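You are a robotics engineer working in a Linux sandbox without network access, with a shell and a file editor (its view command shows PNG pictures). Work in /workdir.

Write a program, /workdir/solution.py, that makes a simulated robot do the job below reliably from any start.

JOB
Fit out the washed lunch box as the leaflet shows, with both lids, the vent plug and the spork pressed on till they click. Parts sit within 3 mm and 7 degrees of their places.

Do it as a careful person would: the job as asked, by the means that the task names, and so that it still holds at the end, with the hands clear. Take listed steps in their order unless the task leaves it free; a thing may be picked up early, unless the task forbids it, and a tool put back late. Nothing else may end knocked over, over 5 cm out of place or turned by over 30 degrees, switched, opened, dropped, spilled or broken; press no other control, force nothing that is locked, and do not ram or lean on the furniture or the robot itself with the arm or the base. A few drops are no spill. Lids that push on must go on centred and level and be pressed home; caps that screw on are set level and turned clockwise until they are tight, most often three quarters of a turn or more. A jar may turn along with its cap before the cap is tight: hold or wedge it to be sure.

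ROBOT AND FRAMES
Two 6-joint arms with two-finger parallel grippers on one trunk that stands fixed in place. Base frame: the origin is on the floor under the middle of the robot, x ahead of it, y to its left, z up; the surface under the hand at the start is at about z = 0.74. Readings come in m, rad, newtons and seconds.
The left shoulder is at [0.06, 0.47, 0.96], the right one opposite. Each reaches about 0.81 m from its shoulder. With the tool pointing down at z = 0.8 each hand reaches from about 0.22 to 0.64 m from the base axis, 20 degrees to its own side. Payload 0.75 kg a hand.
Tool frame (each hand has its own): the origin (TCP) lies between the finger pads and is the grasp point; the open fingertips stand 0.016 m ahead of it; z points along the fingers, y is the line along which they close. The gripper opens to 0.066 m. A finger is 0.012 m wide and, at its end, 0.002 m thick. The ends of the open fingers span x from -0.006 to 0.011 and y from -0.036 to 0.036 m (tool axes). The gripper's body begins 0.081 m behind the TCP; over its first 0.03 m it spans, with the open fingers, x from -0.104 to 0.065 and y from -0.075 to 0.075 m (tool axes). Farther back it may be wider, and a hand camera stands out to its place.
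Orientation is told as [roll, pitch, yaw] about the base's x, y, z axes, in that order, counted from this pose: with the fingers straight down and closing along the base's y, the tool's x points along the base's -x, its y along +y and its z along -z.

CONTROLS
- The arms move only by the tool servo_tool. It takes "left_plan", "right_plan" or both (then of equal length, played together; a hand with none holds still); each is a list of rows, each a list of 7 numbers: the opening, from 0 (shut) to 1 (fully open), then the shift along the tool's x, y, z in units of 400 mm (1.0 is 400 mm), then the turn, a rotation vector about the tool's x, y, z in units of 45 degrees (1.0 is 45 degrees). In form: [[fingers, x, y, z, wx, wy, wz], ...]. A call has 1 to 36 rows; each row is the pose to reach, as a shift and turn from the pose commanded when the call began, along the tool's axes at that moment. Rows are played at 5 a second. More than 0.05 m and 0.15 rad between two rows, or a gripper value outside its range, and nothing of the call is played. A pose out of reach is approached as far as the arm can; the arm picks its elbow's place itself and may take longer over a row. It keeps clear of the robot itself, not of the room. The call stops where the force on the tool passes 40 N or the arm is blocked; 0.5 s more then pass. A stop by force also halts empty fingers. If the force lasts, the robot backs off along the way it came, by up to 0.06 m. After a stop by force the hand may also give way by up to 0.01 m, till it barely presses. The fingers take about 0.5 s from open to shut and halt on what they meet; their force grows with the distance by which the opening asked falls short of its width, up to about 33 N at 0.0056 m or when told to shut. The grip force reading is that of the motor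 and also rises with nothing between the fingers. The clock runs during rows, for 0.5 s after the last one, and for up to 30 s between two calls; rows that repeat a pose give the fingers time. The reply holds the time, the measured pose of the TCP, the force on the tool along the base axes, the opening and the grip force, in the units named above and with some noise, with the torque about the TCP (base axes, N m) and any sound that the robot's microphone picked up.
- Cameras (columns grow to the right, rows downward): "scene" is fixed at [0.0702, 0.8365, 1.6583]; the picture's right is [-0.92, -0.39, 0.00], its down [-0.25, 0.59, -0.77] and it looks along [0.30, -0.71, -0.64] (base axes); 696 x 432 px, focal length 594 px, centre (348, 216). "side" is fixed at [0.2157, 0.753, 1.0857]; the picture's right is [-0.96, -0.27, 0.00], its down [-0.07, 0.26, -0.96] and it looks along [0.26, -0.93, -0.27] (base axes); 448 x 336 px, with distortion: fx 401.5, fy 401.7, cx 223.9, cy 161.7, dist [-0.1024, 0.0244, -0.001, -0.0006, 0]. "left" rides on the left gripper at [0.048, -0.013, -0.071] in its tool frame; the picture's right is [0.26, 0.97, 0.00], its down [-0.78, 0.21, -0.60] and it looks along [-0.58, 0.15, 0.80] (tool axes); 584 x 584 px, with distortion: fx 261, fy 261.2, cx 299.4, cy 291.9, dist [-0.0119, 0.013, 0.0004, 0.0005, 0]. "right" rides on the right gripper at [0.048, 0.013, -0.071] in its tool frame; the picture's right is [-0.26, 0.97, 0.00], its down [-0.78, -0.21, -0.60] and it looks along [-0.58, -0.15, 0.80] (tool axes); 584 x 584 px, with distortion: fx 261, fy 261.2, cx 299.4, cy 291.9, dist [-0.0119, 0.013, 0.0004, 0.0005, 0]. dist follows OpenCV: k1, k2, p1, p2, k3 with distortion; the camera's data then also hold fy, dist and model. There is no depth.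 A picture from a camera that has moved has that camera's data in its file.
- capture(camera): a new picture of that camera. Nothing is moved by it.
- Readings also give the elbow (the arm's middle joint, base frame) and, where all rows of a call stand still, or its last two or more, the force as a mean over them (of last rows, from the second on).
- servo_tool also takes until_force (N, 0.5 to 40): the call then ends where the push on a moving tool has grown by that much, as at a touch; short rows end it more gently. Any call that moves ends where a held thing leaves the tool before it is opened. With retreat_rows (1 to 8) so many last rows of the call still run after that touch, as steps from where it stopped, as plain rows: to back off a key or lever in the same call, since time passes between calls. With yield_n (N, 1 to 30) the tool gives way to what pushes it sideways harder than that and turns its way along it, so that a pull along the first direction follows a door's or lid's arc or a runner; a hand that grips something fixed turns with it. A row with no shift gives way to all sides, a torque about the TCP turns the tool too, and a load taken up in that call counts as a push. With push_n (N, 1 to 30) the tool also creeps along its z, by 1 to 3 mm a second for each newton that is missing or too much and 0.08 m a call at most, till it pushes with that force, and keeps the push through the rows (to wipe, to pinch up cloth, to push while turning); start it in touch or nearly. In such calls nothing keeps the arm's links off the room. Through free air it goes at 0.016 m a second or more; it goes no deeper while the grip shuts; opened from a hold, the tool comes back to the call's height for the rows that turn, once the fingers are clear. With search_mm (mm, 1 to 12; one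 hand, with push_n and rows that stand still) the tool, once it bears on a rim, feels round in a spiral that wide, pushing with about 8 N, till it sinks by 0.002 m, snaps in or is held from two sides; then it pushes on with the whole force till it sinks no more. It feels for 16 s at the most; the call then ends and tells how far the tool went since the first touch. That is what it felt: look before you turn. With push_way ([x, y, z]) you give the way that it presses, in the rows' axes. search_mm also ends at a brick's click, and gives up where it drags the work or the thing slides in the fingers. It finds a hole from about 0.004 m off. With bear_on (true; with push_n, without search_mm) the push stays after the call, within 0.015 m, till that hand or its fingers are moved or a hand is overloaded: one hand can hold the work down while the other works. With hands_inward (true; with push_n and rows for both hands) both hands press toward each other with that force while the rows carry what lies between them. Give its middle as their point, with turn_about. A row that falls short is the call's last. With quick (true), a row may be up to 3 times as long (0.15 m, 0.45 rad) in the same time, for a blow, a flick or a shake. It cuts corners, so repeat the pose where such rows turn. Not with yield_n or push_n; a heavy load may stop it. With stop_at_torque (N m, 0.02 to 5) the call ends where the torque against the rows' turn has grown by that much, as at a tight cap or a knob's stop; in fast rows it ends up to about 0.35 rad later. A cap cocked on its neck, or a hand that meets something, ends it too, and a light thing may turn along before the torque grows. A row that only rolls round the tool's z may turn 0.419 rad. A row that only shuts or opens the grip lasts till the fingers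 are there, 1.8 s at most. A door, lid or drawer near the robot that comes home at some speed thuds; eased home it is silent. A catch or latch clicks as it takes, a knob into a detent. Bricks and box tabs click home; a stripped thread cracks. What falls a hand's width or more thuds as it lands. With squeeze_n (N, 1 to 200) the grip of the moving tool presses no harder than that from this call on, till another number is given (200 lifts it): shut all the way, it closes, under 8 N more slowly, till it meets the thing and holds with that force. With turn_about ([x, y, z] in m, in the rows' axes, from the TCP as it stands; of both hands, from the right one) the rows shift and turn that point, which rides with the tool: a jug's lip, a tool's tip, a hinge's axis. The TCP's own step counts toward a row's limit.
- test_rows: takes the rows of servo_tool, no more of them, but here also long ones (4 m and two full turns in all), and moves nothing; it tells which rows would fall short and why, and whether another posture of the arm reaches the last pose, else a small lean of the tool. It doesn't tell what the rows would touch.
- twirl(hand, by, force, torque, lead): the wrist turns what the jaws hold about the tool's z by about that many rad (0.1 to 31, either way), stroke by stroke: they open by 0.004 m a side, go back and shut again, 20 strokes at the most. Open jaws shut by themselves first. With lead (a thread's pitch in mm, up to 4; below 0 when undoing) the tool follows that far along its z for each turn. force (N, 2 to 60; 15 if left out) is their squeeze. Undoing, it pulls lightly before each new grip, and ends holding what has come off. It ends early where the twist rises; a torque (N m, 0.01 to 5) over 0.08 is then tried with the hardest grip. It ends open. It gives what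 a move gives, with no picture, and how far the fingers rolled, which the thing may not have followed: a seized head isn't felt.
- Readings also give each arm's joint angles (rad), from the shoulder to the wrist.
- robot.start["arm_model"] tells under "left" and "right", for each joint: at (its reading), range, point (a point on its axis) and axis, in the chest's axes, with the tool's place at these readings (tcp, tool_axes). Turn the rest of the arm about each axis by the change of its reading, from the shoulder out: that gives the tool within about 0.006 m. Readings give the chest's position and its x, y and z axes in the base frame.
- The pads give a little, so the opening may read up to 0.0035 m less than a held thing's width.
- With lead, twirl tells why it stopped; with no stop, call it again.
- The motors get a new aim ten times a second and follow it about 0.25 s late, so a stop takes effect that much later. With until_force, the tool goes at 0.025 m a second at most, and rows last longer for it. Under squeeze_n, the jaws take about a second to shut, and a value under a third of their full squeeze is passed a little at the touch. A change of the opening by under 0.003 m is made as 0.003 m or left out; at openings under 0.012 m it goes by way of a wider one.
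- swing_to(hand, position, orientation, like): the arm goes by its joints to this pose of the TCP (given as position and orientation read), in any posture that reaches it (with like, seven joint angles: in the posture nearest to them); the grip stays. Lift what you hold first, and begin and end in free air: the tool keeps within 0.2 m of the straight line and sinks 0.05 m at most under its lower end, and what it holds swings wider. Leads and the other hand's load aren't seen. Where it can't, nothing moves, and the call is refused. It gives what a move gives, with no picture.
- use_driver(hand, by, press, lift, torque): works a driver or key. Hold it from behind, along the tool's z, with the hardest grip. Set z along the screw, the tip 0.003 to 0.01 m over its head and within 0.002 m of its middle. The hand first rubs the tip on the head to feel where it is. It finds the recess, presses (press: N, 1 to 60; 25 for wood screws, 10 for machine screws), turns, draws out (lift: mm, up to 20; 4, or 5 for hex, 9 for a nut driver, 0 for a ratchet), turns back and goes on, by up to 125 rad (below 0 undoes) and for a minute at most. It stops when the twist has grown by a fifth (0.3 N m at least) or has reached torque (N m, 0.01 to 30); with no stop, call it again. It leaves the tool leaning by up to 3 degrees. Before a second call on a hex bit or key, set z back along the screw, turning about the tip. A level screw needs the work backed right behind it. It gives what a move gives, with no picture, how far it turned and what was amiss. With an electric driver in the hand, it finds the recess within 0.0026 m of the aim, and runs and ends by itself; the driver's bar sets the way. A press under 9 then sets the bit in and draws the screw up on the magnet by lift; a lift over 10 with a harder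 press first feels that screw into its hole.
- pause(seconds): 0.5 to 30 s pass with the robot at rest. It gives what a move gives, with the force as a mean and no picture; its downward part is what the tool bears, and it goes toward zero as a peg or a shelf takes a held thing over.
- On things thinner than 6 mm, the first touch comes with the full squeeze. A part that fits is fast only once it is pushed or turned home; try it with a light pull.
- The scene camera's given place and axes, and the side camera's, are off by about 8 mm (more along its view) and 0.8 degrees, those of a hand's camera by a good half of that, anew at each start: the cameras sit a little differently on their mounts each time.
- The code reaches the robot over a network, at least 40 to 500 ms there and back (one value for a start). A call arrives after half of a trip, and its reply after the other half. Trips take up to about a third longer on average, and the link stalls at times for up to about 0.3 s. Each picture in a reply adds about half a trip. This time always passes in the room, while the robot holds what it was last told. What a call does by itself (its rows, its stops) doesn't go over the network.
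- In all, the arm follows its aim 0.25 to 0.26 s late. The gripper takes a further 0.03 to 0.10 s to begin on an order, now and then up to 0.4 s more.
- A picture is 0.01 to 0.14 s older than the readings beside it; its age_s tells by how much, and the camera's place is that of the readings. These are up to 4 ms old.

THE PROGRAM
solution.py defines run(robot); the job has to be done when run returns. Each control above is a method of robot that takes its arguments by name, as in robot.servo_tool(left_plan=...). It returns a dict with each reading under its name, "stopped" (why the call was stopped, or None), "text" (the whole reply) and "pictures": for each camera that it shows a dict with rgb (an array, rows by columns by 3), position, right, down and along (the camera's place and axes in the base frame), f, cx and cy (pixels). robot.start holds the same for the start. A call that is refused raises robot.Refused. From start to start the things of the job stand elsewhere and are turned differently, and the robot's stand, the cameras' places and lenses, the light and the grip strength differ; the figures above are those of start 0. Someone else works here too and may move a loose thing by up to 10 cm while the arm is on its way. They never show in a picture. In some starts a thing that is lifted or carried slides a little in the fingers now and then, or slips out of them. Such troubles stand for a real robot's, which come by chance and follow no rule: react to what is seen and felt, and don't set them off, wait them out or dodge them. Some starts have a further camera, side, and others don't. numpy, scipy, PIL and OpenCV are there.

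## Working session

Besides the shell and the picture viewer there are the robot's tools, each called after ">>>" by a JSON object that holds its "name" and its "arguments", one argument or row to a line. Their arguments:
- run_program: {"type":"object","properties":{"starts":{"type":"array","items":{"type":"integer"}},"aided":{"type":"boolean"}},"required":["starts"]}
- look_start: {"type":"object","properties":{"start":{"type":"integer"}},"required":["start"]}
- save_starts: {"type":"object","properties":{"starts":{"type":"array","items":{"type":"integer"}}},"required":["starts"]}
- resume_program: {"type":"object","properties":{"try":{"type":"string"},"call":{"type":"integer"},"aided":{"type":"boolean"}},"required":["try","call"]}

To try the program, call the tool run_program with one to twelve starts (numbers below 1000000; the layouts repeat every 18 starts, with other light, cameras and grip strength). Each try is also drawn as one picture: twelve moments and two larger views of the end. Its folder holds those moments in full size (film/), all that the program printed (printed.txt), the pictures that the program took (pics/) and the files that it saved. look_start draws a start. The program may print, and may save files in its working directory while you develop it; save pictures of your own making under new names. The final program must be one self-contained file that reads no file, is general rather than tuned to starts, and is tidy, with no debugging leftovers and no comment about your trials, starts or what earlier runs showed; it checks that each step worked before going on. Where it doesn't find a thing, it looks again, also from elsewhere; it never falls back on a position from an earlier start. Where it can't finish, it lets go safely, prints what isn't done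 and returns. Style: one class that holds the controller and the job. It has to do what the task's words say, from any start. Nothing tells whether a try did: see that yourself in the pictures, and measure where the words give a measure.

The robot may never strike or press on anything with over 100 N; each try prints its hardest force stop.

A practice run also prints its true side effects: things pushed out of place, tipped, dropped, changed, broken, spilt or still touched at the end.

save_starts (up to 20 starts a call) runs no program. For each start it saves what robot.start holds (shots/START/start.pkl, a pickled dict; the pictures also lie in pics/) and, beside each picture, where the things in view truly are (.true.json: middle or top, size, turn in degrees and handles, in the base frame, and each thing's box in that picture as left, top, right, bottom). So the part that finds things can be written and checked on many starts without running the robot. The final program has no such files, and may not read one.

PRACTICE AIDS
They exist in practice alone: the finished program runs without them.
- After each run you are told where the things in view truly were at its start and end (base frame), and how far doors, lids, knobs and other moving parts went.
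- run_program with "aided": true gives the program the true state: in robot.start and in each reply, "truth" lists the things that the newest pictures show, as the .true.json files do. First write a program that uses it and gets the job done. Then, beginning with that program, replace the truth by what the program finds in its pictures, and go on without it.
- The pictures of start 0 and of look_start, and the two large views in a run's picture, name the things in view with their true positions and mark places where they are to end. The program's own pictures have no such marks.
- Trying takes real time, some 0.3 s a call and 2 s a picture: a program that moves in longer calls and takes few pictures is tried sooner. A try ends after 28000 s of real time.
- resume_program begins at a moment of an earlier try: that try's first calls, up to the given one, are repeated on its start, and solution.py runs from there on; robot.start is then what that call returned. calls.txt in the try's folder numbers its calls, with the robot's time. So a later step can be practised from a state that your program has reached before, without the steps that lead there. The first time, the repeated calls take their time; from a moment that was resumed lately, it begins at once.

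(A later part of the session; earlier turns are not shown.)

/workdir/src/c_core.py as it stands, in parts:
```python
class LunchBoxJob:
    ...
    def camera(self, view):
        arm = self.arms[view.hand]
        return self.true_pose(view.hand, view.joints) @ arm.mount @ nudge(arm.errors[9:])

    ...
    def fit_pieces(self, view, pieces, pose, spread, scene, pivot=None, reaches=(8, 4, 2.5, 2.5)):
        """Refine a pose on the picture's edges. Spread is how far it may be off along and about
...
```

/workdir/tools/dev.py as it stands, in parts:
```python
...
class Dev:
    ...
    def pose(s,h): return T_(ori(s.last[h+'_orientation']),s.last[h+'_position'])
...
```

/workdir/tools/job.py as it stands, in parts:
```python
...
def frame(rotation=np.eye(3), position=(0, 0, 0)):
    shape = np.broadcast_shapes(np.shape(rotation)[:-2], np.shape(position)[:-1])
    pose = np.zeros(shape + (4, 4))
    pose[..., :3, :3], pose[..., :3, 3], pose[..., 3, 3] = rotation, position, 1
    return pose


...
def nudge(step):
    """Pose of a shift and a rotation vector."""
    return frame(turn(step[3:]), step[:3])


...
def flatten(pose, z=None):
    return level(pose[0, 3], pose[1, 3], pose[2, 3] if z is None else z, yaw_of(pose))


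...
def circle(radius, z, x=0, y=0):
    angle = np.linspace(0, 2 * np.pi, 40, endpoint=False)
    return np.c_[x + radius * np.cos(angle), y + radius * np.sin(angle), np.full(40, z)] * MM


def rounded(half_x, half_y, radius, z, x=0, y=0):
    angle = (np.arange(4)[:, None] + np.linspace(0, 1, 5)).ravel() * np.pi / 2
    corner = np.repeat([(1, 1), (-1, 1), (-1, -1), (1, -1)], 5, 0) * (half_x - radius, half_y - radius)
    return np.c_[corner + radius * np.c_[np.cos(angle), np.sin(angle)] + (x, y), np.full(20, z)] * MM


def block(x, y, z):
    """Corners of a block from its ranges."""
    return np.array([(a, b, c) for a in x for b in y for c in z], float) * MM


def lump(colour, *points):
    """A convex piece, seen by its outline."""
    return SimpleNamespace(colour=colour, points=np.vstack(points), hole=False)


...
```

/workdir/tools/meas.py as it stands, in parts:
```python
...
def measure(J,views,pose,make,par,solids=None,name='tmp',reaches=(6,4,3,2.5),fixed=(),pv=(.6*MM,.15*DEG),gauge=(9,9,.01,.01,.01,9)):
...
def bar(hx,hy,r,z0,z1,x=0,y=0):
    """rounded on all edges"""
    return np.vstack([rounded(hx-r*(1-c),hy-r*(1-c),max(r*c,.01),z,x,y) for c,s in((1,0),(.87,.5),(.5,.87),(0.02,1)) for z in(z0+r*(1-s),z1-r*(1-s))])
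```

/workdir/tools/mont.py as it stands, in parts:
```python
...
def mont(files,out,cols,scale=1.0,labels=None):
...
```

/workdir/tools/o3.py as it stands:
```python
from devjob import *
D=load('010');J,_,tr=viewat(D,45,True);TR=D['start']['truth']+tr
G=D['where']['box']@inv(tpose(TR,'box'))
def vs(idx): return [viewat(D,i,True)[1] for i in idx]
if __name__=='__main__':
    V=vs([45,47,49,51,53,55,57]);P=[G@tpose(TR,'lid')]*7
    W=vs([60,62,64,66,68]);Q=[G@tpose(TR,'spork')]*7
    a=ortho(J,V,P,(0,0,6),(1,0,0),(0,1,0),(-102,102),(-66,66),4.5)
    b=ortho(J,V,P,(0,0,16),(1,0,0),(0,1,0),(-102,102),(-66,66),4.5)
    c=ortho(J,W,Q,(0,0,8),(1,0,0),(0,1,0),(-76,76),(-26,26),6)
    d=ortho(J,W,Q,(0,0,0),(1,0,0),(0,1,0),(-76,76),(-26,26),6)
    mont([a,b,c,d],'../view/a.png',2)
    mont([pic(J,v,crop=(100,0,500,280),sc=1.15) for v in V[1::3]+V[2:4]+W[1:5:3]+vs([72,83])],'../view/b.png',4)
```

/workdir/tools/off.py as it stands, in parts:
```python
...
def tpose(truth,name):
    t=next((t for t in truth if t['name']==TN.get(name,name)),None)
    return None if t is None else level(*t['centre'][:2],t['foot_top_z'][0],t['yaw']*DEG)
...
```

```bash
cd /workdir; cat src/d_survey.py; cat tools/devjob.py tools/off.py tools/meas.py tools/o5.py
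```

```text
    # ------------------------------------------------------------ finding things

    def discover(self, view, name, spread=None):
        """The best fit of a thing anywhere in the picture, or None."""
        model, found = SHAPES[name], []
        mask = np.uint8(self.colour_map(view, model.pieces[0].colour) > 0.5) & (1 - view.fingers)
        _, _, stats, middles = cv2.connectedComponentsWithStats(
            cv2.morphologyEx(mask, cv2.MORPH_CLOSE, np.ones((3, 3), np.uint8)))
        points = model.pieces[0].points
        for foot in FEET.get(name, (0,)):
            spots = self.ground(view, middles, TABLE + foot + points[:, 2].mean())
            scale = view.focal[0] / norm(spots - self.camera(view)[:3, 3], axis=1)
            extent = stats[:, 2:4].max(1) / scale / norm(np.ptp(points, axis=0))
            likely = ((extent > 0.3) & (extent < 1.7) & (stats[:, 4] > 25)
                      & (spots[:, :2] > WORKSPACE[0]).all(1) & (spots[:, :2] < WORKSPACE[1]).all(1))
            for index in sorted(np.flatnonzero(likely[1:]) + 1, key=lambda k: -stats[k, 4])[:6]:
                for flip in (0, np.pi) if model.symmetry == 360 else (0,):
                    pose = level(*spots[index, :2], TABLE + foot, flip)
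                    pose = pose @ frame(position=-points.mean(0) * (1, 1, 0))
                    yaws = np.arange(-90, 90, 10) * DEG if model.symmetry else (0,)
                    fit = self.search(view, name, pose, 0.01 + 0.25 * model.size.max(), yaws, spread)
                    if self.credible(name, fit) and self.stands_free(name, fit.pose):
                        found.append(fit)
        return max(found, key=lambda fit: fit.count * fit.support, default=None)

    @staticmethod
    def credible(name, fit):
        return fit.support > 0.55 and fit.count >= (40 if SHAPES[name].size.max() > 0.1 else 12)

    def stands_free(self, name, pose):
        """Rules out the leaflet's pictures, and the box's ring in place of the pot."""
        if self.leaflet is not None and apply(inv(self.leaflet), pose[None, :3, 3])[0, 0] > 0:
            return False
        return name != "pot" or "box" not in self.where or (
            abs(apply(inv(self.where["box"]), pose[None, :3, 3])[0, :2]) > (0.095, 0.06)).any()

    def find_step(self, views, near, far):
        """The straight line across the table, between near and far, behind which it gets brighter."""
        x, y = np.arange(near, far, 0.002), np.arange(-0.4, 0.35, 0.01)
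        points = np.stack(np.broadcast_arrays(x[:, None], y, TABLE), -1)
        shades = []
        for view in views:
            pixels = self.project(view, apply(inv(self.camera(view)), points))
            shade = np.log(self.sample(view.hsv[..., 2].copy(), pixels) + 5)
            unseen = ((pixels < 0) | (pixels > view.image.shape[1::-1])).any(-1) | (self.sample(view.fingers, pixels) > 0)
            shade[unseen] = np.nan
            shades.append(np.clip(shade[4:] - shade[:-4], -0.6, 0.6))
        rise = np.float32(np.nansum(shades, 0) / np.maximum(np.isfinite(shades).sum(0), 1))
        yaws = np.arange(-20, 20.1, 0.5) * DEG
        rows = np.arange(len(rise))[:, None, None] - np.tan(yaws)[:, None] * y / 0.002
        lines = self.sample(rise, np.stack(np.broadcast_arrays(np.arange(len(y)), rows), -1)).reshape(rows.shape)
        row, turned = np.unravel_index(np.maximum(lines - 0.15, 0).sum(-1).argmax(), rows.shape[:2])
        return level(x[row + 2], 0, TABLE, yaws[turned])

    def viewpoint(self, hand, target, distance, roll=0.0, lean=0.0):
        """A pose from which the camera has the target above the fingers in its picture."""
        toward = np.arctan2(*(target - SHOULDER[hand])[1::-1])
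        rolls, leans = np.mgrid[-150:151:15, -10:61:5].reshape(2, -1) * DEG
        poses = (frame(pointing(toward + rolls, leans, toward), target)
                 @ frame(position=(0.14 * distance - 0.048, 0, 0.071 - distance)))
        cost = abs(leans - lean) + 0.4 * abs(rolls - roll) + 30 * np.maximum(0, SAFE_HEIGHT - poses[:, 2, 3])
        cost += 10 * (self.slack(hand, poses) < 0.02) + 10 * (self.gap_to_leaflet(poses) < 0.02)
        return poses[cost.argmin()]

    def gap_to_leaflet(self, poses):
        if self.leaflet is None:
            return np.ones(poses.shape[:-2])
        points = apply(inv(self.leaflet) @ poses, GRIPPER_BODY)
        return (LEAFLET_SLOPE * points[..., 2] - points[..., 0]).min(-1)

    def look_at(self, hand, target, distance, **options):
        self.travel(hand, self.viewpoint(hand, np.asarray(target), distance, **options))
        return self.look(hand)

    def travel(self, hand, goal):
        """Go to a pose over the top of everything, with the other hand out of the way."""
        other = HANDS[hand == "left"]
        if norm(self.arms[other].goal[:3, 3] - PARKED[other][:3, 3]) > 0.02:
            self.transfer(other, PARKED[other])
        self.transfer(hand, goal)

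    def transfer(self, hand, goal):
        start = self.arms[hand].goal
        self.move(hand, *[self.overhead(hand, pose) for pose in (start, goal) if pose[2, 3] < SAFE_HEIGHT - 0.005], goal)

    def overhead(self, hand, pose):
        """The pose at a safe height, drawn toward the shoulder as far as the reach demands."""
        inward = (SHOULDER[hand] - pose[:3, 3]) * (1, 1, 0)
        poses = frame(position=np.outer(np.linspace(0, 0.2, 21), inward)) @ raised(pose, SAFE_HEIGHT - pose[2, 3])
        return poses[np.argmax(self.slack(hand, poses) > 0)]

    def park(self, hand):
        """Go to the side, where an absolute move makes sure of the commanded pose."""
        self.transfer(hand, PARKED[hand])
        arm = self.arms[hand]
        tilt = arm.aim[:3, :3] @ DOWN
        orientation = [np.arctan2(tilt[2, 1], tilt[2, 2]), -np.arcsin(tilt[2, 0]), yaw_of(tilt)]
        self.reading = self.robot.swing_to(hand=hand, position=arm.aim[:3, 3].tolist(),
                                           orientation=[float(angle) for angle in orientation])

    def overview(self, hand):
        side = np.sign(SHOULDER[hand][1])
        return [self.look_at(hand, (x, side * y, TABLE), 0.36, roll=side * roll * DEG, lean=15 * DEG)
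                for x, y, roll in ((0.44, 0.3, 0), (0.36, 0.06, 30), (0.54, 0.08, 30))]

    def survey(self):
        """Calibrate both arms on the box, and find everything on the table."""
        for hand in HANDS:
            self.park(hand)
            self.set_opening(hand, FULL_OPENING)
        views = []
        for hand in HANDS[::-1]:
            own = self.overview(hand)
            self.calibrate_camera(own)
            for view in own:
                self.sight_box(view)
            for roll, lean, distance in ((0, 10, 0.2), (-80, 20, 0.2), (-140, 10, 0.24), (140, 25, 0.24), (70, 10, 0.2), (0, 35, 0.22)):
                if "box" in self.where:
                    own.append(self.look_at(hand, self.where["box"][:3, 3] + (0, 0, 0.03), distance,
                                            roll=roll * DEG, lean=lean * DEG))
                    self.sight_box(own[-1])
            views += own
        self.table_edge = self.find_step(views, 0.1, 0.34)
        self.leaflet = self.find_step(views, 0.56, 0.82)
        for name in SHAPES:
            if name != "box":
                fits = [fit for fit in (self.discover(view, name) for view in views[:3] + views[9:12]) if fit]
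                if fits:
                    self.where[name] = flatten(max(fits, key=lambda fit: fit.count * fit.support).pose)
        return views

    def sight_box(self, view):
        fit = self.search(view, "box", self.where["box"], 0.04, spread=LOOSE) if "box" in self.where else None
        if fit:
            flipped = self.fit(view, "box", fit.pose @ frame(about(2, np.pi)), LOOSE, reaches=(3, 2.5))
            fit = flipped if flipped.count > fit.count + 8 else fit
        if not fit or not self.credible("box", fit):
            fit = self.discover(view, "box", LOOSE)
        if fit:
            seen = inv(self.camera(view)) @ fit.pose
            self.note_box(view, fit)
            self.calibrate()
            self.where["box"] = flatten(self.camera(view) @ seen, TABLE)
"""logging wrapper used while developing"""
import sys,pickle,traceback,time
sys.path.insert(0,'/workdir/tools')
from off import *
class Tap:
    def __init__(s,robot): s.r=robot;s.start=robot.start;s.Refused=robot.Refused;s.calls=[];s.truth={t['name']:t for t in robot.start.get('truth',[])};s.job=None
    def __getattr__(s,n):
        def f(**kw):
            r=getattr(s.r,n)(**kw);rec=dict(r);J=s.job
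            for t in r.get('truth') or []: s.truth[t['name']]=t
            if rec.get('pictures'):
                rec['pictures']={k:{**p,'rgb':cv2.imencode('.png',p['rgb'])[1]} for k,p in rec['pictures'].items()}
            st=pickle.dumps((J.arms,J.where,J.reading if J.reading is not s.start else None)) if J is not None and n=='capture' else None
            s.calls.append((n,kw,rec,st));return r
        return f
    def true(s,name): return tpose(list(s.truth.values()),name)
def devrun(robot,body,cls=None):
    T=Tap(robot);J=(cls or LunchBoxJob)(T);T.job=J
    try: body(J,T)
    except BaseException: traceback.print_exc(file=sys.stdout)
    finally: pickle.dump(dict(start=robot.start,calls=T.calls,arms=J.arms,where=J.where),open('log.pkl','wb'))
def compare(J,T):
    G=J.where['box']@inv(T.true('box'))
    for n in SHAPES:
        t=T.true(n)
        if t is None: continue
        if n not in J.where: print('  MISSING',n);continue
        d=inv(G@t)@J.where[n];s=SHAPES[n].symmetry
        print('  %s %s yaw %.1f'%(n,(d[:3,3]/MM).round(1),((yaw_of(d)/DEG+s/2)%s-s/2) if s else 0),end=';')
    print()
def load(run):
    D=pickle.load(open(glob.glob(f'/workdir/runs/{run}*')[0]+'/log.pkl','rb'));return D
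def shots(D): return [i for i,c in enumerate(D['calls']) if c[0]=='capture']
def viewat(D,i,final=False):
    """job state and view at call i"""
    J=LunchBoxJob(SimpleNamespace(start=D['start']));n,kw,rec,st=D['calls'][i];J.arms,J.where,rd=pickle.loads(st);J.reading=rd or J.reading
    if final:
        for h in HANDS: J.arms[h].errors=D['arms'][h].errors
    h=kw['camera'];p=dict(rec['pictures'][h]);p['rgb']=cv2.imdecode(p['rgb'],1)
    return J,J.view_of(h,p,J.reading[h+'_width']),rec.get('truth')
def trace(D):
    """commanded and measured joints after every motion call"""
    J=LunchBoxJob(SimpleNamespace(start=D['start']));aim={h:J.arms[h].aim for h in HANDS};out=[]
    for i,(n,kw,rec,st) in enumerate(D['calls']):
        if n=='capture':continue
        J.reading=rec
        if n=='servo_tool':
            h=[k for k in kw if k.endswith('_plan')][0][:-5];aim[h]=aim[h]@nudge(np.array(kw[h+'_plan'][-1][1:])*ROW_UNITS)
            if rec['stopped']:aim[h]=J.read_pose(h)
            out.append(SimpleNamespace(i=i,h=h,cmd=joints_of(h,aim[h]),q=J.joints(h),aim=aim[h],pose=J.read_pose(h),rec=rec,rows=len(kw[h+'_plan'])))
    return out
import sys,pickle,glob,time,importlib
sys.path.insert(0,'/workdir/tools')
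from job import *
from mont import mont
np.set_printoptions(precision=2,suppress=True,linewidth=200)
TN={'box':'lunch box','pot':'dressing pot','pot lid':'dressing pot lid','lid':'lunch box lid','plug':'vent plug','rack':'peg rack','rest':'spork rest'}
def tpose(truth,name):
    t=next((t for t in truth if t['name']==TN.get(name,name)),None)
    return None if t is None else level(*t['centre'][:2],t['foot_top_z'][0],t['yaw']*DEG)
def old(run):
    D=pickle.load(open(glob.glob(f'/workdir/runs/{run}*')[0]+'/log.pkl','rb'))
    return LunchBoxJob(SimpleNamespace(start=D['start'])),D['log']
def oldview(J,e): return J.view_of(e['cam'],e['pic'],e['read'][e['cam']+'_width'])
def pic(J,v,things=(),fits=(),sc=1.5,crop=None,gain=None,fingers=False):
    g=gain or min(2.2,200/np.percentile(v.image,97))
    im=cv2.resize(np.clip(v.image[...,::-1]*g,0,255).astype(np.uint8),None,fx=sc,fy=sc,interpolation=cv2.INTER_CUBIC)
    def dot(p,c,r=.8):
        if np.isfinite(p).all(): cv2.circle(im,tuple(int(x) for x in ((p+.5)*sc-.5)*16),int(16*r),c,-1,cv2.LINE_AA,4)
    for n,pose in things:
        for pc in (SHAPES[n].pieces if isinstance(n,str) else n):
            for p in J.outline(v,pc.points,inv(J.camera(v))@pose)[1][::2]: dot(p,(255,0,255),.6)
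    for f in fits:
        for p,a in zip(f.edges,f.agrees): dot(p,(0,255,0) if a else (0,0,255),.6)
    if fingers: cv2.drawContours(im,cv2.findContours(cv2.resize(v.fingers,None,fx=sc,fy=sc),0,1)[0],-1,(0,255,255),1)
    if crop: im=im[max(0,int(crop[1]*sc)):int(crop[3]*sc),max(0,int(crop[0]*sc)):int(crop[2]*sc)]
    return im
def ss(s): return np.r_[s[:3]/MM,s[3:]/DEG]
def calib_old(run,h,idx,truthcal=True):
    J,L=old(run);J.calibrate_camera([oldview(J,L[i]) for i in idx][:3])
    for rep in range(2):
        J.sightings=[]
        for i in idx:
            v=oldview(J,L[i]);f=J.search(v,'box',tpose(L[i]['truth'],'box'),.04,spread=LOOSE);J.note_box(v,f);J.calibrate()
    return J,L
def ortho(J,views,poses,o,u,w,ur,wr,res=6,gain=1.5,grid=10):
    a=np.arange(ur[0],ur[1],1/res)+.5/res;b=np.arange(wr[1],wr[0],-1/res)-.5/res
    X=(np.array(o,float)+a[None,:,None]*np.array(u,float)+b[:,None,None]*np.array(w,float))/1000;st=[]
    for v,P in zip(views,poses):
        uv=J.project(v,apply(inv(J.camera(v))@P,X));im=J.sample(v.image,uv)[...,::-1].copy()
        im[~((uv>0).all(-1)&(uv<583).all(-1)&(J.sample(v.fingers,uv)==0))]=np.nan;st.append(im)
    import warnings;warnings.simplefilter('ignore')
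    im=np.clip(np.nan_to_num(np.nanmedian(st,0))*gain,0,255).astype(np.uint8);ov=im.copy()
    for x in range(int(np.ceil(ur[0]/grid))*grid,int(ur[1])+1,grid):
        c=int((x-ur[0])*res);cv2.line(ov,(c,0),(c,im.shape[0]),(0,255,255),1)
        for m in (im,ov):cv2.putText(m,str(x),(c+2,12),0,.42,(255,255,255),1)
    for y in range(int(np.ceil(wr[0]/grid))*grid,int(wr[1])+1,grid):
        c=int((wr[1]-y)*res);cv2.line(ov,(0,c),(im.shape[1],c),(0,255,255),1)
        for m in (im,ov):cv2.putText(m,str(y),(2,c-2),0,.42,(255,255,255),1)
    return cv2.addWeighted(im,.72,ov,.28,0)
from devjob import *
def undist(J,v,px):
    r=np.c_[(px-v.centre)/v.focal,np.ones(len(px))]
    for _ in range(3): r[:,:2]+=(px-J.project(v,r))/v.focal
    return r[:,:2]*v.focal[0]
def sdist(v,pts,T,px):
    q=apply(T,pts);uv=q[:,:2]/q[:,2:]*v.focal[0];i=cv2.convexHull(np.float32(uv),returnPoints=False)[:,0];a=uv[i];e=np.roll(a,-1,0)-a;ok=norm(e,axis=1)>1e-6;a,e=a[ok],e[ok]
    n=e[:,::-1]*(1,-1)/norm(e,axis=1,keepdims=True);return ((px[:,None]-a)*n).sum(-1).max(1)
def measure(J,views,pose,make,par,solids=None,name='tmp',reaches=(6,4,3,2.5),fixed=(),pv=(.6*MM,.15*DEG),gauge=(9,9,.01,.01,.01,9)):
    keys=[k for k in par if k not in fixed];p0=np.array([par[k] for k in keys],float);x=np.r_[p0,np.zeros(6+6*len(views))];n=len(keys);U=np.array([MM]*3+[DEG]*3)
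    def unpack(x): return {**par,**dict(zip(keys,x[:n]))},[pose@nudge(x[n:n+6]*U)@nudge(x[n+6+6*k:n+12+6*k]*U) for k in range(len(views))]
    for reach in reaches:
        P,Ts=unpack(x);pcs=make(P);SHAPES[name]=shape(pcs,solids or [block((0,1),(0,1),(-90,-89))],360);M=[]
        for v,T in zip(views,Ts):
            s,e,nn,num=J.match(v,pcs,T,reach,{name:T});ok=np.isfinite(e[:,0]);M.append((undist(J,v,e[ok]),num[ok,0].astype(int),inv(J.camera(v))))
        def res(x):
            P,Ts=unpack(x);pcs=make(P);o=[]
            for v,T,(px,num,C) in zip(views,Ts,M): o+=[sdist(v,pcs[k].points,C@T,px[num==k]) for k in np.unique(num)]
            return np.r_[np.concatenate(o),(x[:n]-p0)*.15,x[n:n+6]/gauge,3*(x[n+6:].reshape(-1,6)*U/np.repeat(pv,3)).ravel()]
        r=least_squares(res,x,loss='cauchy',f_scale=max(.5,reach/4),max_nfev=8,diff_step=None,x_scale=1.);x=r.x
    P,Ts=unpack(x);print(name,'med',np.median(abs(r.fun)).round(2),{k:round(float(P[k]),1) for k in keys},'pose',x[n:n+6])
    return P,Ts,make(P)
def bar(hx,hy,r,z0,z1,x=0,y=0):
    """rounded on all edges"""
    return np.vstack([rounded(hx-r*(1-c),hy-r*(1-c),max(r*c,.01),z,x,y) for c,s in((1,0),(.87,.5),(.5,.87),(0.02,1)) for z in(z0+r*(1-s),z1-r*(1-s))])
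from meas import *
from o3 import *
J.where={}
V=vs([45,47,49,51,53,55,57]);P=frame(position=(-.0025,-.002,0))@G@tpose(TR,'lid')
def lid(p):
    o=[lump('teal',bar(p['hx'],p['hy'],p['hr'],p['hz0'],34)),lump('teal',circle(p['cr'],p['z'],0,p['cy']),circle(p['cr'],p['cz'],0,p['cy']))]
    o+=[lump('teal',block((x-p['kl'],x+p['kl']),(p['sy']+s*p['k0'],p['sy']+s*p['k1']),(p['z'],p['kz']))) for x in(p['ka'],p['kb']) for s in(-1,1)]
    o+=[lump('teal',block((s*p['e0'],s*p['e1']),(p['sy']-p['ew'],p['sy']+p['ew']),(p['z'],p['ez']))) for s in(-1,1)]
    o+=[lump('pale teal',block((-p['lx'],p['lx']),(s*p['y0'],s*p['y1']),(0,p['lz']))) for s in(-1,1)]
    o+=[lump('pale teal',block((s*p['x0'],s*p['x1']),(-p['ly'],p['ly']),(0,p['lz']))) for s in(-1,1)]
    return o
par=dict(hx=37,hy=6,hr=2.5,hz0=9,cr=10,z=10,cy=38,cz=18,kl=5,sy=-36,k0=7.5,k1=10,kz=16,ka=-48,kb=9,e0=71.5,e1=74,ew=8,ez=16,lx=79,y0=53,y1=55.5,lz=7,x0=87,x1=89.5,ly=45)
f=J.fit_pieces(V[1],lid(par),P,STANDING,{},reaches=(12,8,5,3));P=flatten(f.pose,TABLE)
p,Ts,pcs=measure(J,V,P,lid,par,name='lid')
ims=[pic(J,v,[(pcs,T)],crop=(130,10,470,250),sc=1.9) for v,T in list(zip(V,Ts))[1::2]]
W=vs([60,62,64,66,68]);Q=G@tpose(TR,'spork')@frame(position=(-.003,-.003,0))
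def spork(p):
    h=[(p['x1'],6.5,p['za']),(p['x1'],6.5,p['zb']),(38,p['w1'],p['z1']),(51,p['w2'],p['z2']),(p['xt'],p['w3'],p['z3'])]
    return [lump('orange',bar(p['hx'],p['hy'],p['hr'],p['z0'],p['zt'],p['hc'])),lump('orange',np.array([(x,s*y,z) for x,y,z in h for s in(-1,1)])*MM)]
p,Ts,pcs=measure(J,W,Q,spork,dict(hx=48,hy=6.5,hr=1.5,z0=0,zt=10,hc=-22,x1=26,za=3,zb=9,w1=13.5,z1=7,w2=15.5,z2=7,xt=69,w3=11,z3=8),name='spork',fixed=('hc',))
ims+=[pic(J,v,[(pcs,T)],crop=(130,10,470,250),sc=1.9) for v,T in list(zip(W,Ts))[::2]]
mont(ims,'../view/a.png',3)
for nm,idx,mk,par in (('plug',[70,72],lambda p:[lump('pink',circle(p['r'],p['z0']),circle(p['r'],20))],dict(r=10,z0=8)),
  ('pot',[75,77,79],lambda p:[lump('white',circle(p['r'],p['z'])),hole('white',circle(p['ri'],p['z']))],dict(r=19,ri=16,z=40)),
  ('pot lid',[81,83],lambda p:[lump('red',circle(p['r'],p['z0']),circle(p['r'],p['z']))],dict(r=22.5,z0=0,z=12)),
  ('ice pack',[85,87,89],lambda p:[lump('blue',bar(p['a'],p['b'],p['r'],0,p['z']))],dict(a=21,b=47,r=4,z=22))):
    measure(J,vs(idx),flatten(D['where'][nm],TABLE),mk,par,name=nm)
```

View /workdir/start0/pics/000_scene.png

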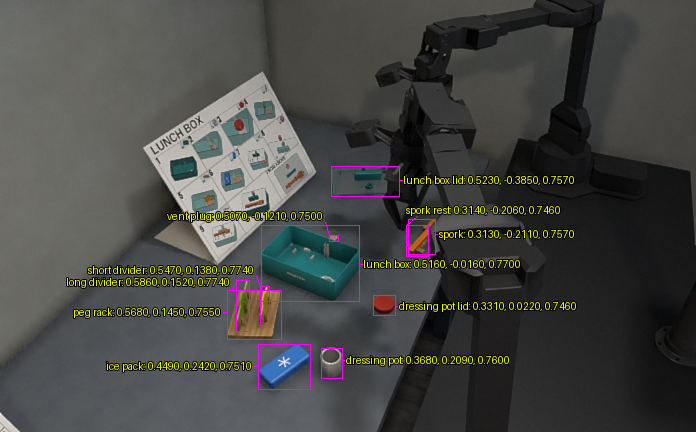

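```bash
cd /workdir; cat tools/o3.py tools/lay.py tools/mont.py; ls shots shots/0 shots/0/pics view; cat shots/0/pics/*scene*.true.json | head -c 3500
```

```text
from devjob import *
D=load('010');J,_,tr=viewat(D,45,True);TR=D['start']['truth']+tr
G=D['where']['box']@inv(tpose(TR,'box'))
def vs(idx): return [viewat(D,i,True)[1] for i in idx]
if __name__=='__main__':
    V=vs([45,47,49,51,53,55,57]);P=[G@tpose(TR,'lid')]*7
    W=vs([60,62,64,66,68]);Q=[G@tpose(TR,'spork')]*7
    a=ortho(J,V,P,(0,0,6),(1,0,0),(0,1,0),(-102,102),(-66,66),4.5)
    b=ortho(J,V,P,(0,0,16),(1,0,0),(0,1,0),(-102,102),(-66,66),4.5)
    c=ortho(J,W,Q,(0,0,8),(1,0,0),(0,1,0),(-76,76),(-26,26),6)
    d=ortho(J,W,Q,(0,0,0),(1,0,0),(0,1,0),(-76,76),(-26,26),6)
    mont([a,b,c,d],'../view/a.png',2)
    mont([pic(J,v,crop=(100,0,500,280),sc=1.15) for v in V[1::3]+V[2:4]+W[1:5:3]+vs([72,83])],'../view/b.png',4)
import json,glob,pickle,sys
import numpy as np
for s in range(18):
    T={}
    for f in glob.glob(f'shots/{s}/pics/*.true.json'):
        for t in json.load(open(f))['things']: T[t['name']]=t
    st=pickle.load(open(f'shots/{s}/start.pkl','rb'))
    print('START',s,list(st['pictures']),st['left_position'],st['right_position'],st['chest position'],st['pictures']['scene']['position'], st['pictures']['scene']['rgb'].shape, st['pictures']['left']['rgb'].shape, st['pictures']['left']['f'])
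    for n,t in sorted(T.items()):
        print('   %-18s'%n,t['centre'],t['size'],t['yaw'],t['tilt'],t['foot_top_z'],{k:v for k,v in t.items() if k not in('name','centre','size','yaw','tilt','foot_top_z','box')} or '')
import sys,cv2,numpy as np
def mont(files,out,cols,scale=1.0,labels=None):
    ims=[cv2.imread(f) if isinstance(f,str) else f for f in files]
    ims=[cv2.resize(i,None,fx=scale,fy=scale,interpolation=cv2.INTER_CUBIC if scale>1 else cv2.INTER_AREA) if scale!=1 else i for i in ims]
    h=max(i.shape[0] for i in ims);w=max(i.shape[1] for i in ims)
    rows=(len(ims)+cols-1)//cols
    M=np.zeros((rows*h,cols*w,3),np.uint8)
    for k,i in enumerate(ims):
        r,c=divmod(k,cols);M[r*h:r*h+i.shape[0],c*w:c*w+i.shape[1]]=i
        if labels: cv2.putText(M,str(labels[k]),(c*w+4,r*h+18),0,0.6,(0,255,255),2)
    cv2.imwrite(out,M)
if __name__=='__main__':
    fs=sys.argv[4:]
    mont(fs,sys.argv[1],int(sys.argv[2]),float(sys.argv[3]),[ '/'.join(f.split('/')[-3::2])[:-4] for f in fs])
shots:
0
1
10
11
12
13
14
15
16
17
2
3
4
5
6
7
8
9

shots/0:
pics
start.pkl

shots/0/pics:
000_left.json
000_left.png
000_left.true.json
000_right.json
000_right.png
000_right.true.json
000_scene.json
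000_scene.png
000_scene.true.json
000_side.json
000_side.png
000_side.true.json

view:
T5.pkl
T5r.pkl
a.png
b.png
cal.pkl
fg.pkl
hands0.png
leaf0.png
plans.png
scenes0.png
scenes1.png
{"time_s": 0.0, "things": [{"name": "lunch box", "centre": [0.516, -0.016, 0.77], "size": [0.186, 0.118, 0.06], "yaw": 173.0, "tilt": 0, "foot_top_z": [0.74, 0.8], "box": [261, 225, 359, 301]}, {"name": "dressing pot", "centre": [0.368, 0.209, 0.76], "size": [0.038, 0.038, 0.04], "yaw": 2.0, "tilt": 0, "foot_top_z": [0.74, 0.78], "box": [321, 348, 342, 378]}, {"name": "long divider", "centre": [0.586, 0.152, 0.774], "size": [0.111, 0.009, 0.048], "yaw": -70.0, "tilt": 0, "foot_top_z": [0.75, 0.798], "box": [236, 280, 249, 331]}, {"name": "short divider", "centre": [0.547, 0.138, 0.774], "size": [0.079, 0.003, 0.048], "yaw": -70.0, "tilt": 0, "foot_top_z": [0.75, 0.798], "box": [260, 286, 269, 325]}, {"name": "ice pack", "centre": [0.449, 0.242, 0.751], "size": [0.042, 0.094, 0.022], "yaw": -24.0, "tilt": 0, "foot_top_z": [0.74, 0.762], "box": [258, 344, 310, 389]}, {"name": "dressing pot lid", "centre": [0.331, 0.022, 0.746], "size": [0.045, 0.045, 0.012], "yaw": 104.0, "tilt": 0, "foot_top_z": [0.74, 0.752], "box": [373, 295, 395, 315]}, {"name": "lunch box lid", "centre": [0.523, -0.385, 0.757], "size": [0.19, 0.122, 0.034], "yaw": 26.0, "tilt": 0, "foot_top_z": [0.74, 0.774], "box": [331, 166, 399, 196]}, {"name": "vent plug", "centre": [0.507, -0.121, 0.75], "size": [0.02, 0.02, 0.02], "yaw": -131.0, "tilt": 0, "foot_top_z": [0.74, 0.76], "box": [329, 235, 338, 241]}, {"name": "spork", "centre": [0.313, -0.211, 0.757], "size": [0.14, 0.032, 0.011], "yaw": -102.0, "tilt": 0, "foot_top_z": [0.752, 0.763], "box": [408, 219, 435, 254]}, {"name": "spork rest", "centre": [0.314, -0.206, 0.746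], "size": [0.092, 0.044, 0.012], "yaw": -102.0, "tilt": 0, "foot_top_z": [0.74, 0.752], "box": [406, 225, 428, 256]}, {"name": "peg rack", "centre": [0.568, 0.145, 0.755], "size": [0.124, 0.09, 0.03], "yaw": -70.0, "tilt": 0, "foot_top_z": [0.74, 0.77], "box": [227, 290, 281, 339]}]}
```

```bash
cd /workdir/tools; python - <<'E'
import re
s=open('meas.py').read()
s=s.replace("[pose@nudge(x[n:n+6]*U)@","[pose@nudge(x[n:n+6]*U*(np.array(gauge)>.1))@")
s=s.replace("x[n:n+6]/gauge","x[n:n+6]/np.maximum(gauge,1)")
open('meas.py','w').write(s)
s=open('o5.py').read()
s=s[:s.index("for nm,idx,mk,par")]
open('o5.py','w').write(s)
E
python o5.py
```

```text
lid med 0.13 {'hx': 43.4, 'hy': 8.2, 'hr': 4.9, 'hz0': 5.1, 'cr': 12.0, 'z': 5.4, 'cy': 43.6, 'cz': 15.1, 'kl': 5.8, 'sy': -43.5, 'k0': 9.0, 'k1': 11.8, 'kz': 12.7, 'ka': -58.3, 'kb': 9.7, 'e0': 86.0, 'e1': 89.4, 'ew': 8.2, 'ez': 12.4, 'lx': 96.9, 'y0': 61.8, 'y1': 67.2, 'lz': -0.0, 'x0': 103.1, 'x1': 108.4, 'ly': 55.7} pose [  0.9  -10.88  -0.     0.     0.     0.13]
spork med 0.16 {'hx': 48.4, 'hy': 6.4, 'hr': 3.1, 'z0': 5.0, 'zt': 11.6, 'x1': 24.3, 'za': 0.5, 'zb': 7.2, 'w1': 14.6, 'z1': 0.7, 'w2': 15.9, 'z2': 3.7, 'xt': 69.9, 'w3': 12.2, 'z3': 2.6} pose [ 1.14 -0.34  0.    0.    0.   -0.69]
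```

```bash
cd /workdir/tools; python - <<'E'
s=open('meas.py').read()
s=s.replace("return np.r_[np.concatenate(o),","o=np.concatenate(o);c=max(.5,reach/4);o=np.sign(o)*c*np.sqrt(np.log1p((o/c)**2))\n            return np.r_[o,")
s=s.replace("loss='cauchy',f_scale=max(.5,reach/4),","")
s=s.replace("'pose',x[n:n+6])","'pose',x[n:n+6],'views',x[n+6:].reshape(-1,6).mean(0))")
open('meas.py','w').write(s)
E
python o5.py
```

```text
lid med 0.17 {'hx': 37.3, 'hy': 7.1, 'hr': 9.9, 'hz0': 0.1, 'cr': 10.2, 'z': 5.1, 'cy': 37.1, 'cz': 13.5, 'kl': 4.9, 'sy': -36.9, 'k0': 7.7, 'k1': 10.1, 'kz': 11.3, 'ka': -49.5, 'kb': 8.3, 'e0': 73.0, 'e1': 76.0, 'ew': 7.0, 'ez': 11.0, 'lx': 82.3, 'y0': 52.6, 'y1': 57.1, 'lz': 0.4, 'x0': 87.8, 'x1': 92.1, 'ly': 47.3} pose [ 1.28  0.64 -0.    0.   -0.    0.12] views [-0.   -0.    0.18 -0.01  0.01 -0.  ]
spork med 0.16 {'hx': 48.5, 'hy': 6.4, 'hr': 3.2, 'z0': 4.8, 'zt': 11.6, 'x1': 24.3, 'za': -0.1, 'zb': 7.4, 'w1': 14.6, 'z1': 0.7, 'w2': 15.9, 'z2': 3.6, 'xt': 69.9, 'w3': 12.2, 'z3': 2.4} pose [ 1.19 -0.34  0.    0.    0.   -0.7 ] views [ 0. -0. -0.  0.  0. -0.]
```

View /workdir/view/a.png

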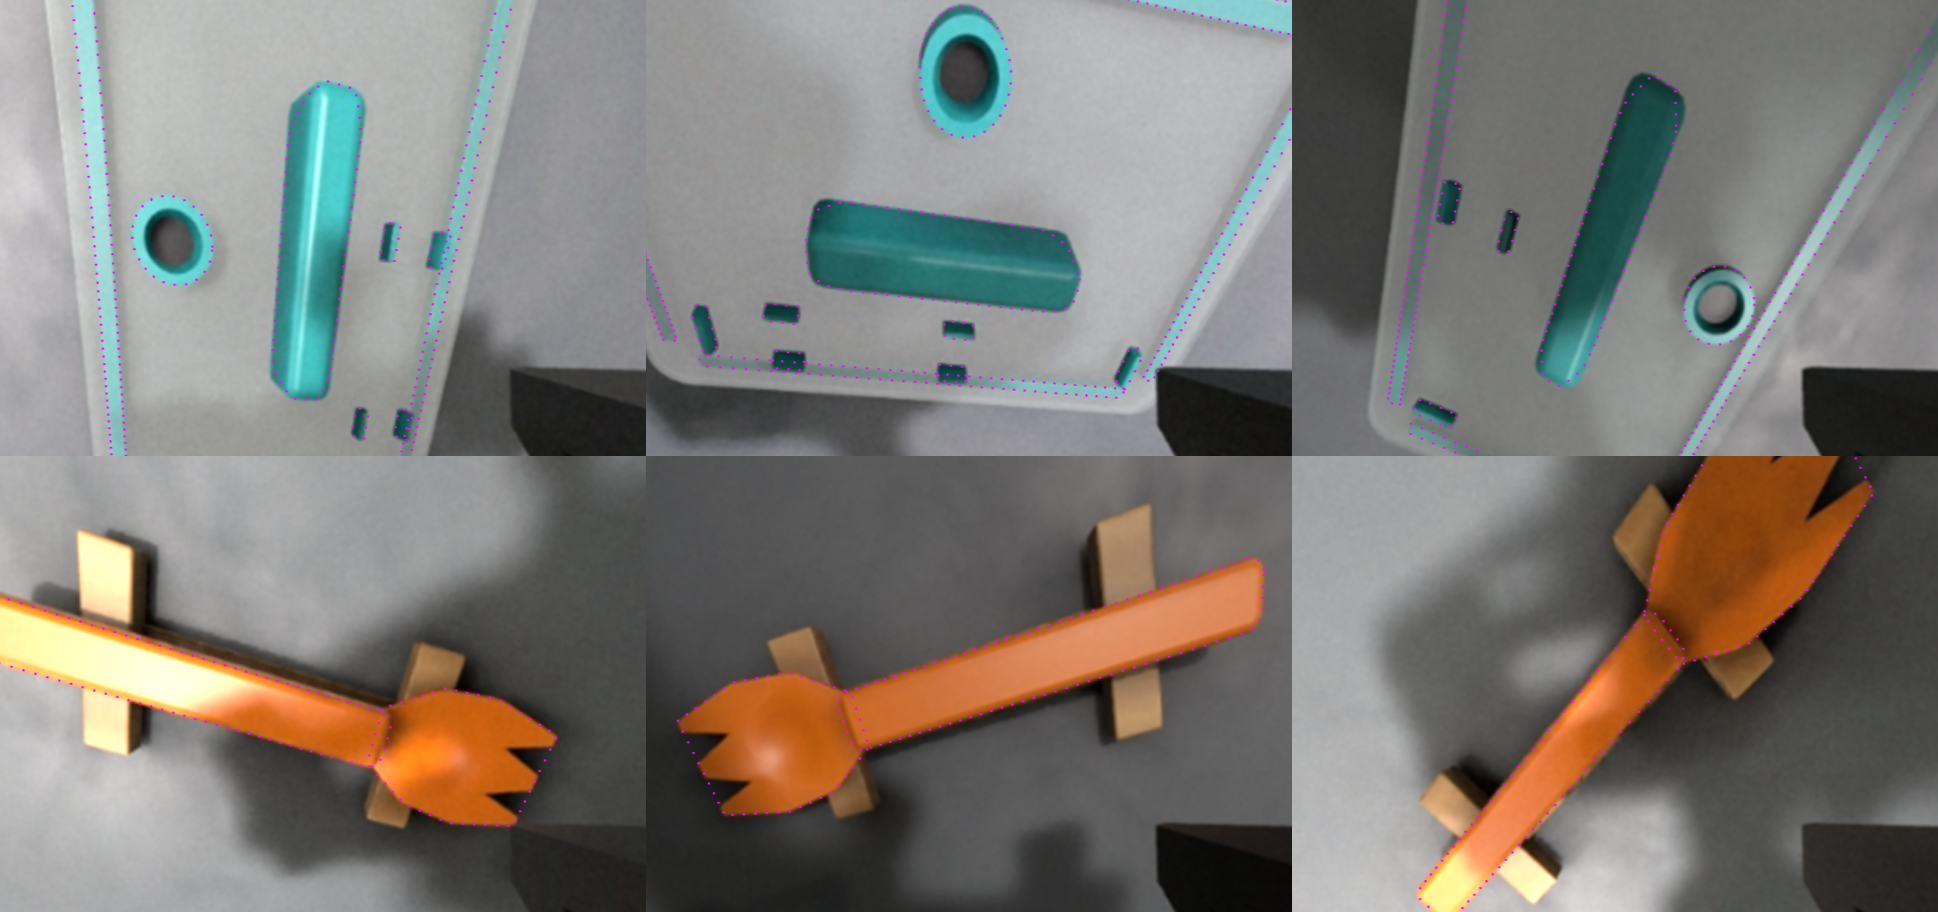

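```bash
cd /workdir/tools; cat > o6.py <<'E'
from meas import *
from o3 import *
J.where={}
V=vs([45,47,49,51,53,55,57]);P=frame(position=(-.0025,-.002,0))@G@tpose(TR,'lid')
def lid(p):
    o=[lump('teal',bar(p['hx'],p['hy'],p['hr'],p['z']-p['hr'],p['hz'])[:0],rounded(p['hx'],p['hy'],p['hr'],p['hz0']),bar(p['hx'],p['hy'],p['hr'],p['hz']-8,p['hz'])),lump('teal',circle(p['cr'],p['z'],0,p['cy']),circle(p['cr'],p['cz'],0,p['cy']))]
    o+=[lump('teal',block((x-p['kl'],x+p['kl']),(p['sy']+s*p['k0'],p['sy']+s*p['k1']),(p['z'],p['kz']))) for x in(p['ka'],p['kb']) for s in(-1,1)]
    o+=[lump('teal',block((s*p['e0'],s*p['e1']),(p['sy']-p['ew'],p['sy']+p['ew']),(p['z'],p['ez']))) for s in(-1,1)]
    o+=[lump('pale teal',block((-p['lx'],p['lx']),(s*p['y0'],s*p['y1']),(p['l0'],p['lz']))) for s in(-1,1)]
    o+=[lump('pale teal',block((s*p['x0'],s*p['x1']),(-p['ly'],p['ly']),(p['l0'],p['lz']))) for s in(-1,1)]
    return o
par=dict(hx=37,hy=7,hr=2.5,hz0=6,hz=31,cr=10,z=6,cy=37,cz=14,kl=5,sy=-37,k0=7.5,k1=10,kz=12,ka=-49,kb=8.5,e0=73,e1=76,ew=7,ez=11,lx=81,y0=53,y1=55.5,l0=-2,lz=3,x0=87,x1=89.5,ly=47)
f=J.fit_pieces(V[1],lid(par),P,STANDING,{},reaches=(12,8,5,3));P=flatten(f.pose,TABLE)
p,Ts,pcs=measure(J,V,P,lid,par,name='lid',reaches=(6,4,3,2.5,2.5))
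ims=[pic(J,v,[(pcs,T)],crop=(60,0,540,300),sc=1.35) for v,T in list(zip(V,Ts))[:6]]
mont(ims,'../view/a.png',3)
for v in V: print((J.camera(v)[:3,3]-P[:3,3])/MM, v.joints)
print(D['arms']['right'].errors)
E
python o6.py
```

```text
lid med 0.13 {'hx': 36.1, 'hy': 6.8, 'hr': 3.9, 'hz0': 11.5, 'hz': 32.3, 'cr': 9.9, 'z': 8.6, 'cy': 36.3, 'cz': 17.0, 'kl': 4.8, 'sy': -36.2, 'k0': 7.6, 'k1': 9.9, 'kz': 14.8, 'ka': -48.4, 'kb': 8.1, 'e0': 71.5, 'e1': 74.4, 'ew': 6.8, 'ez': 14.4, 'lx': 80.6, 'y0': 51.4, 'y1': 55.9, 'l0': 4.1, 'lz': 4.1, 'x0': 85.7, 'x1': 90.1, 'ly': 46.4} pose [ 1.06  1.49 -0.   -0.    0.    0.1 ] views [-0.   -0.   -0.    0.01  0.02  0.  ]
[  8.97   2.44 176.87] [0.18 0.81 1.01 0.04 1.2  2.6 ]
[-48.34  10.6  170.23] [0.15 0.63 1.41 0.06 0.73 1.51]
[-61.9   10.05 160.99] [0.17 0.68 1.3  0.05 0.79 0.75]
[-72.13  -1.38 160.1 ] [0.2  0.69 1.27 0.03 0.81 0.  ]
[-94.89 -22.61 143.38] [ 0.24  0.56  1.59 -0.    0.45 -0.72]
[-14.19 -20.77 173.25] [ 0.24  0.87  0.89  0.03  1.26 -1.79]
[  1.41 -17.67 170.91] [ 0.22  0.81  1.02  0.03  1.19 -2.6 ]
[ 0.   -0.    0.   -0.03  0.03 -0.01 -0.    0.    0.    0.    0.    0.01 -0.   -0.01 -0.01]
```

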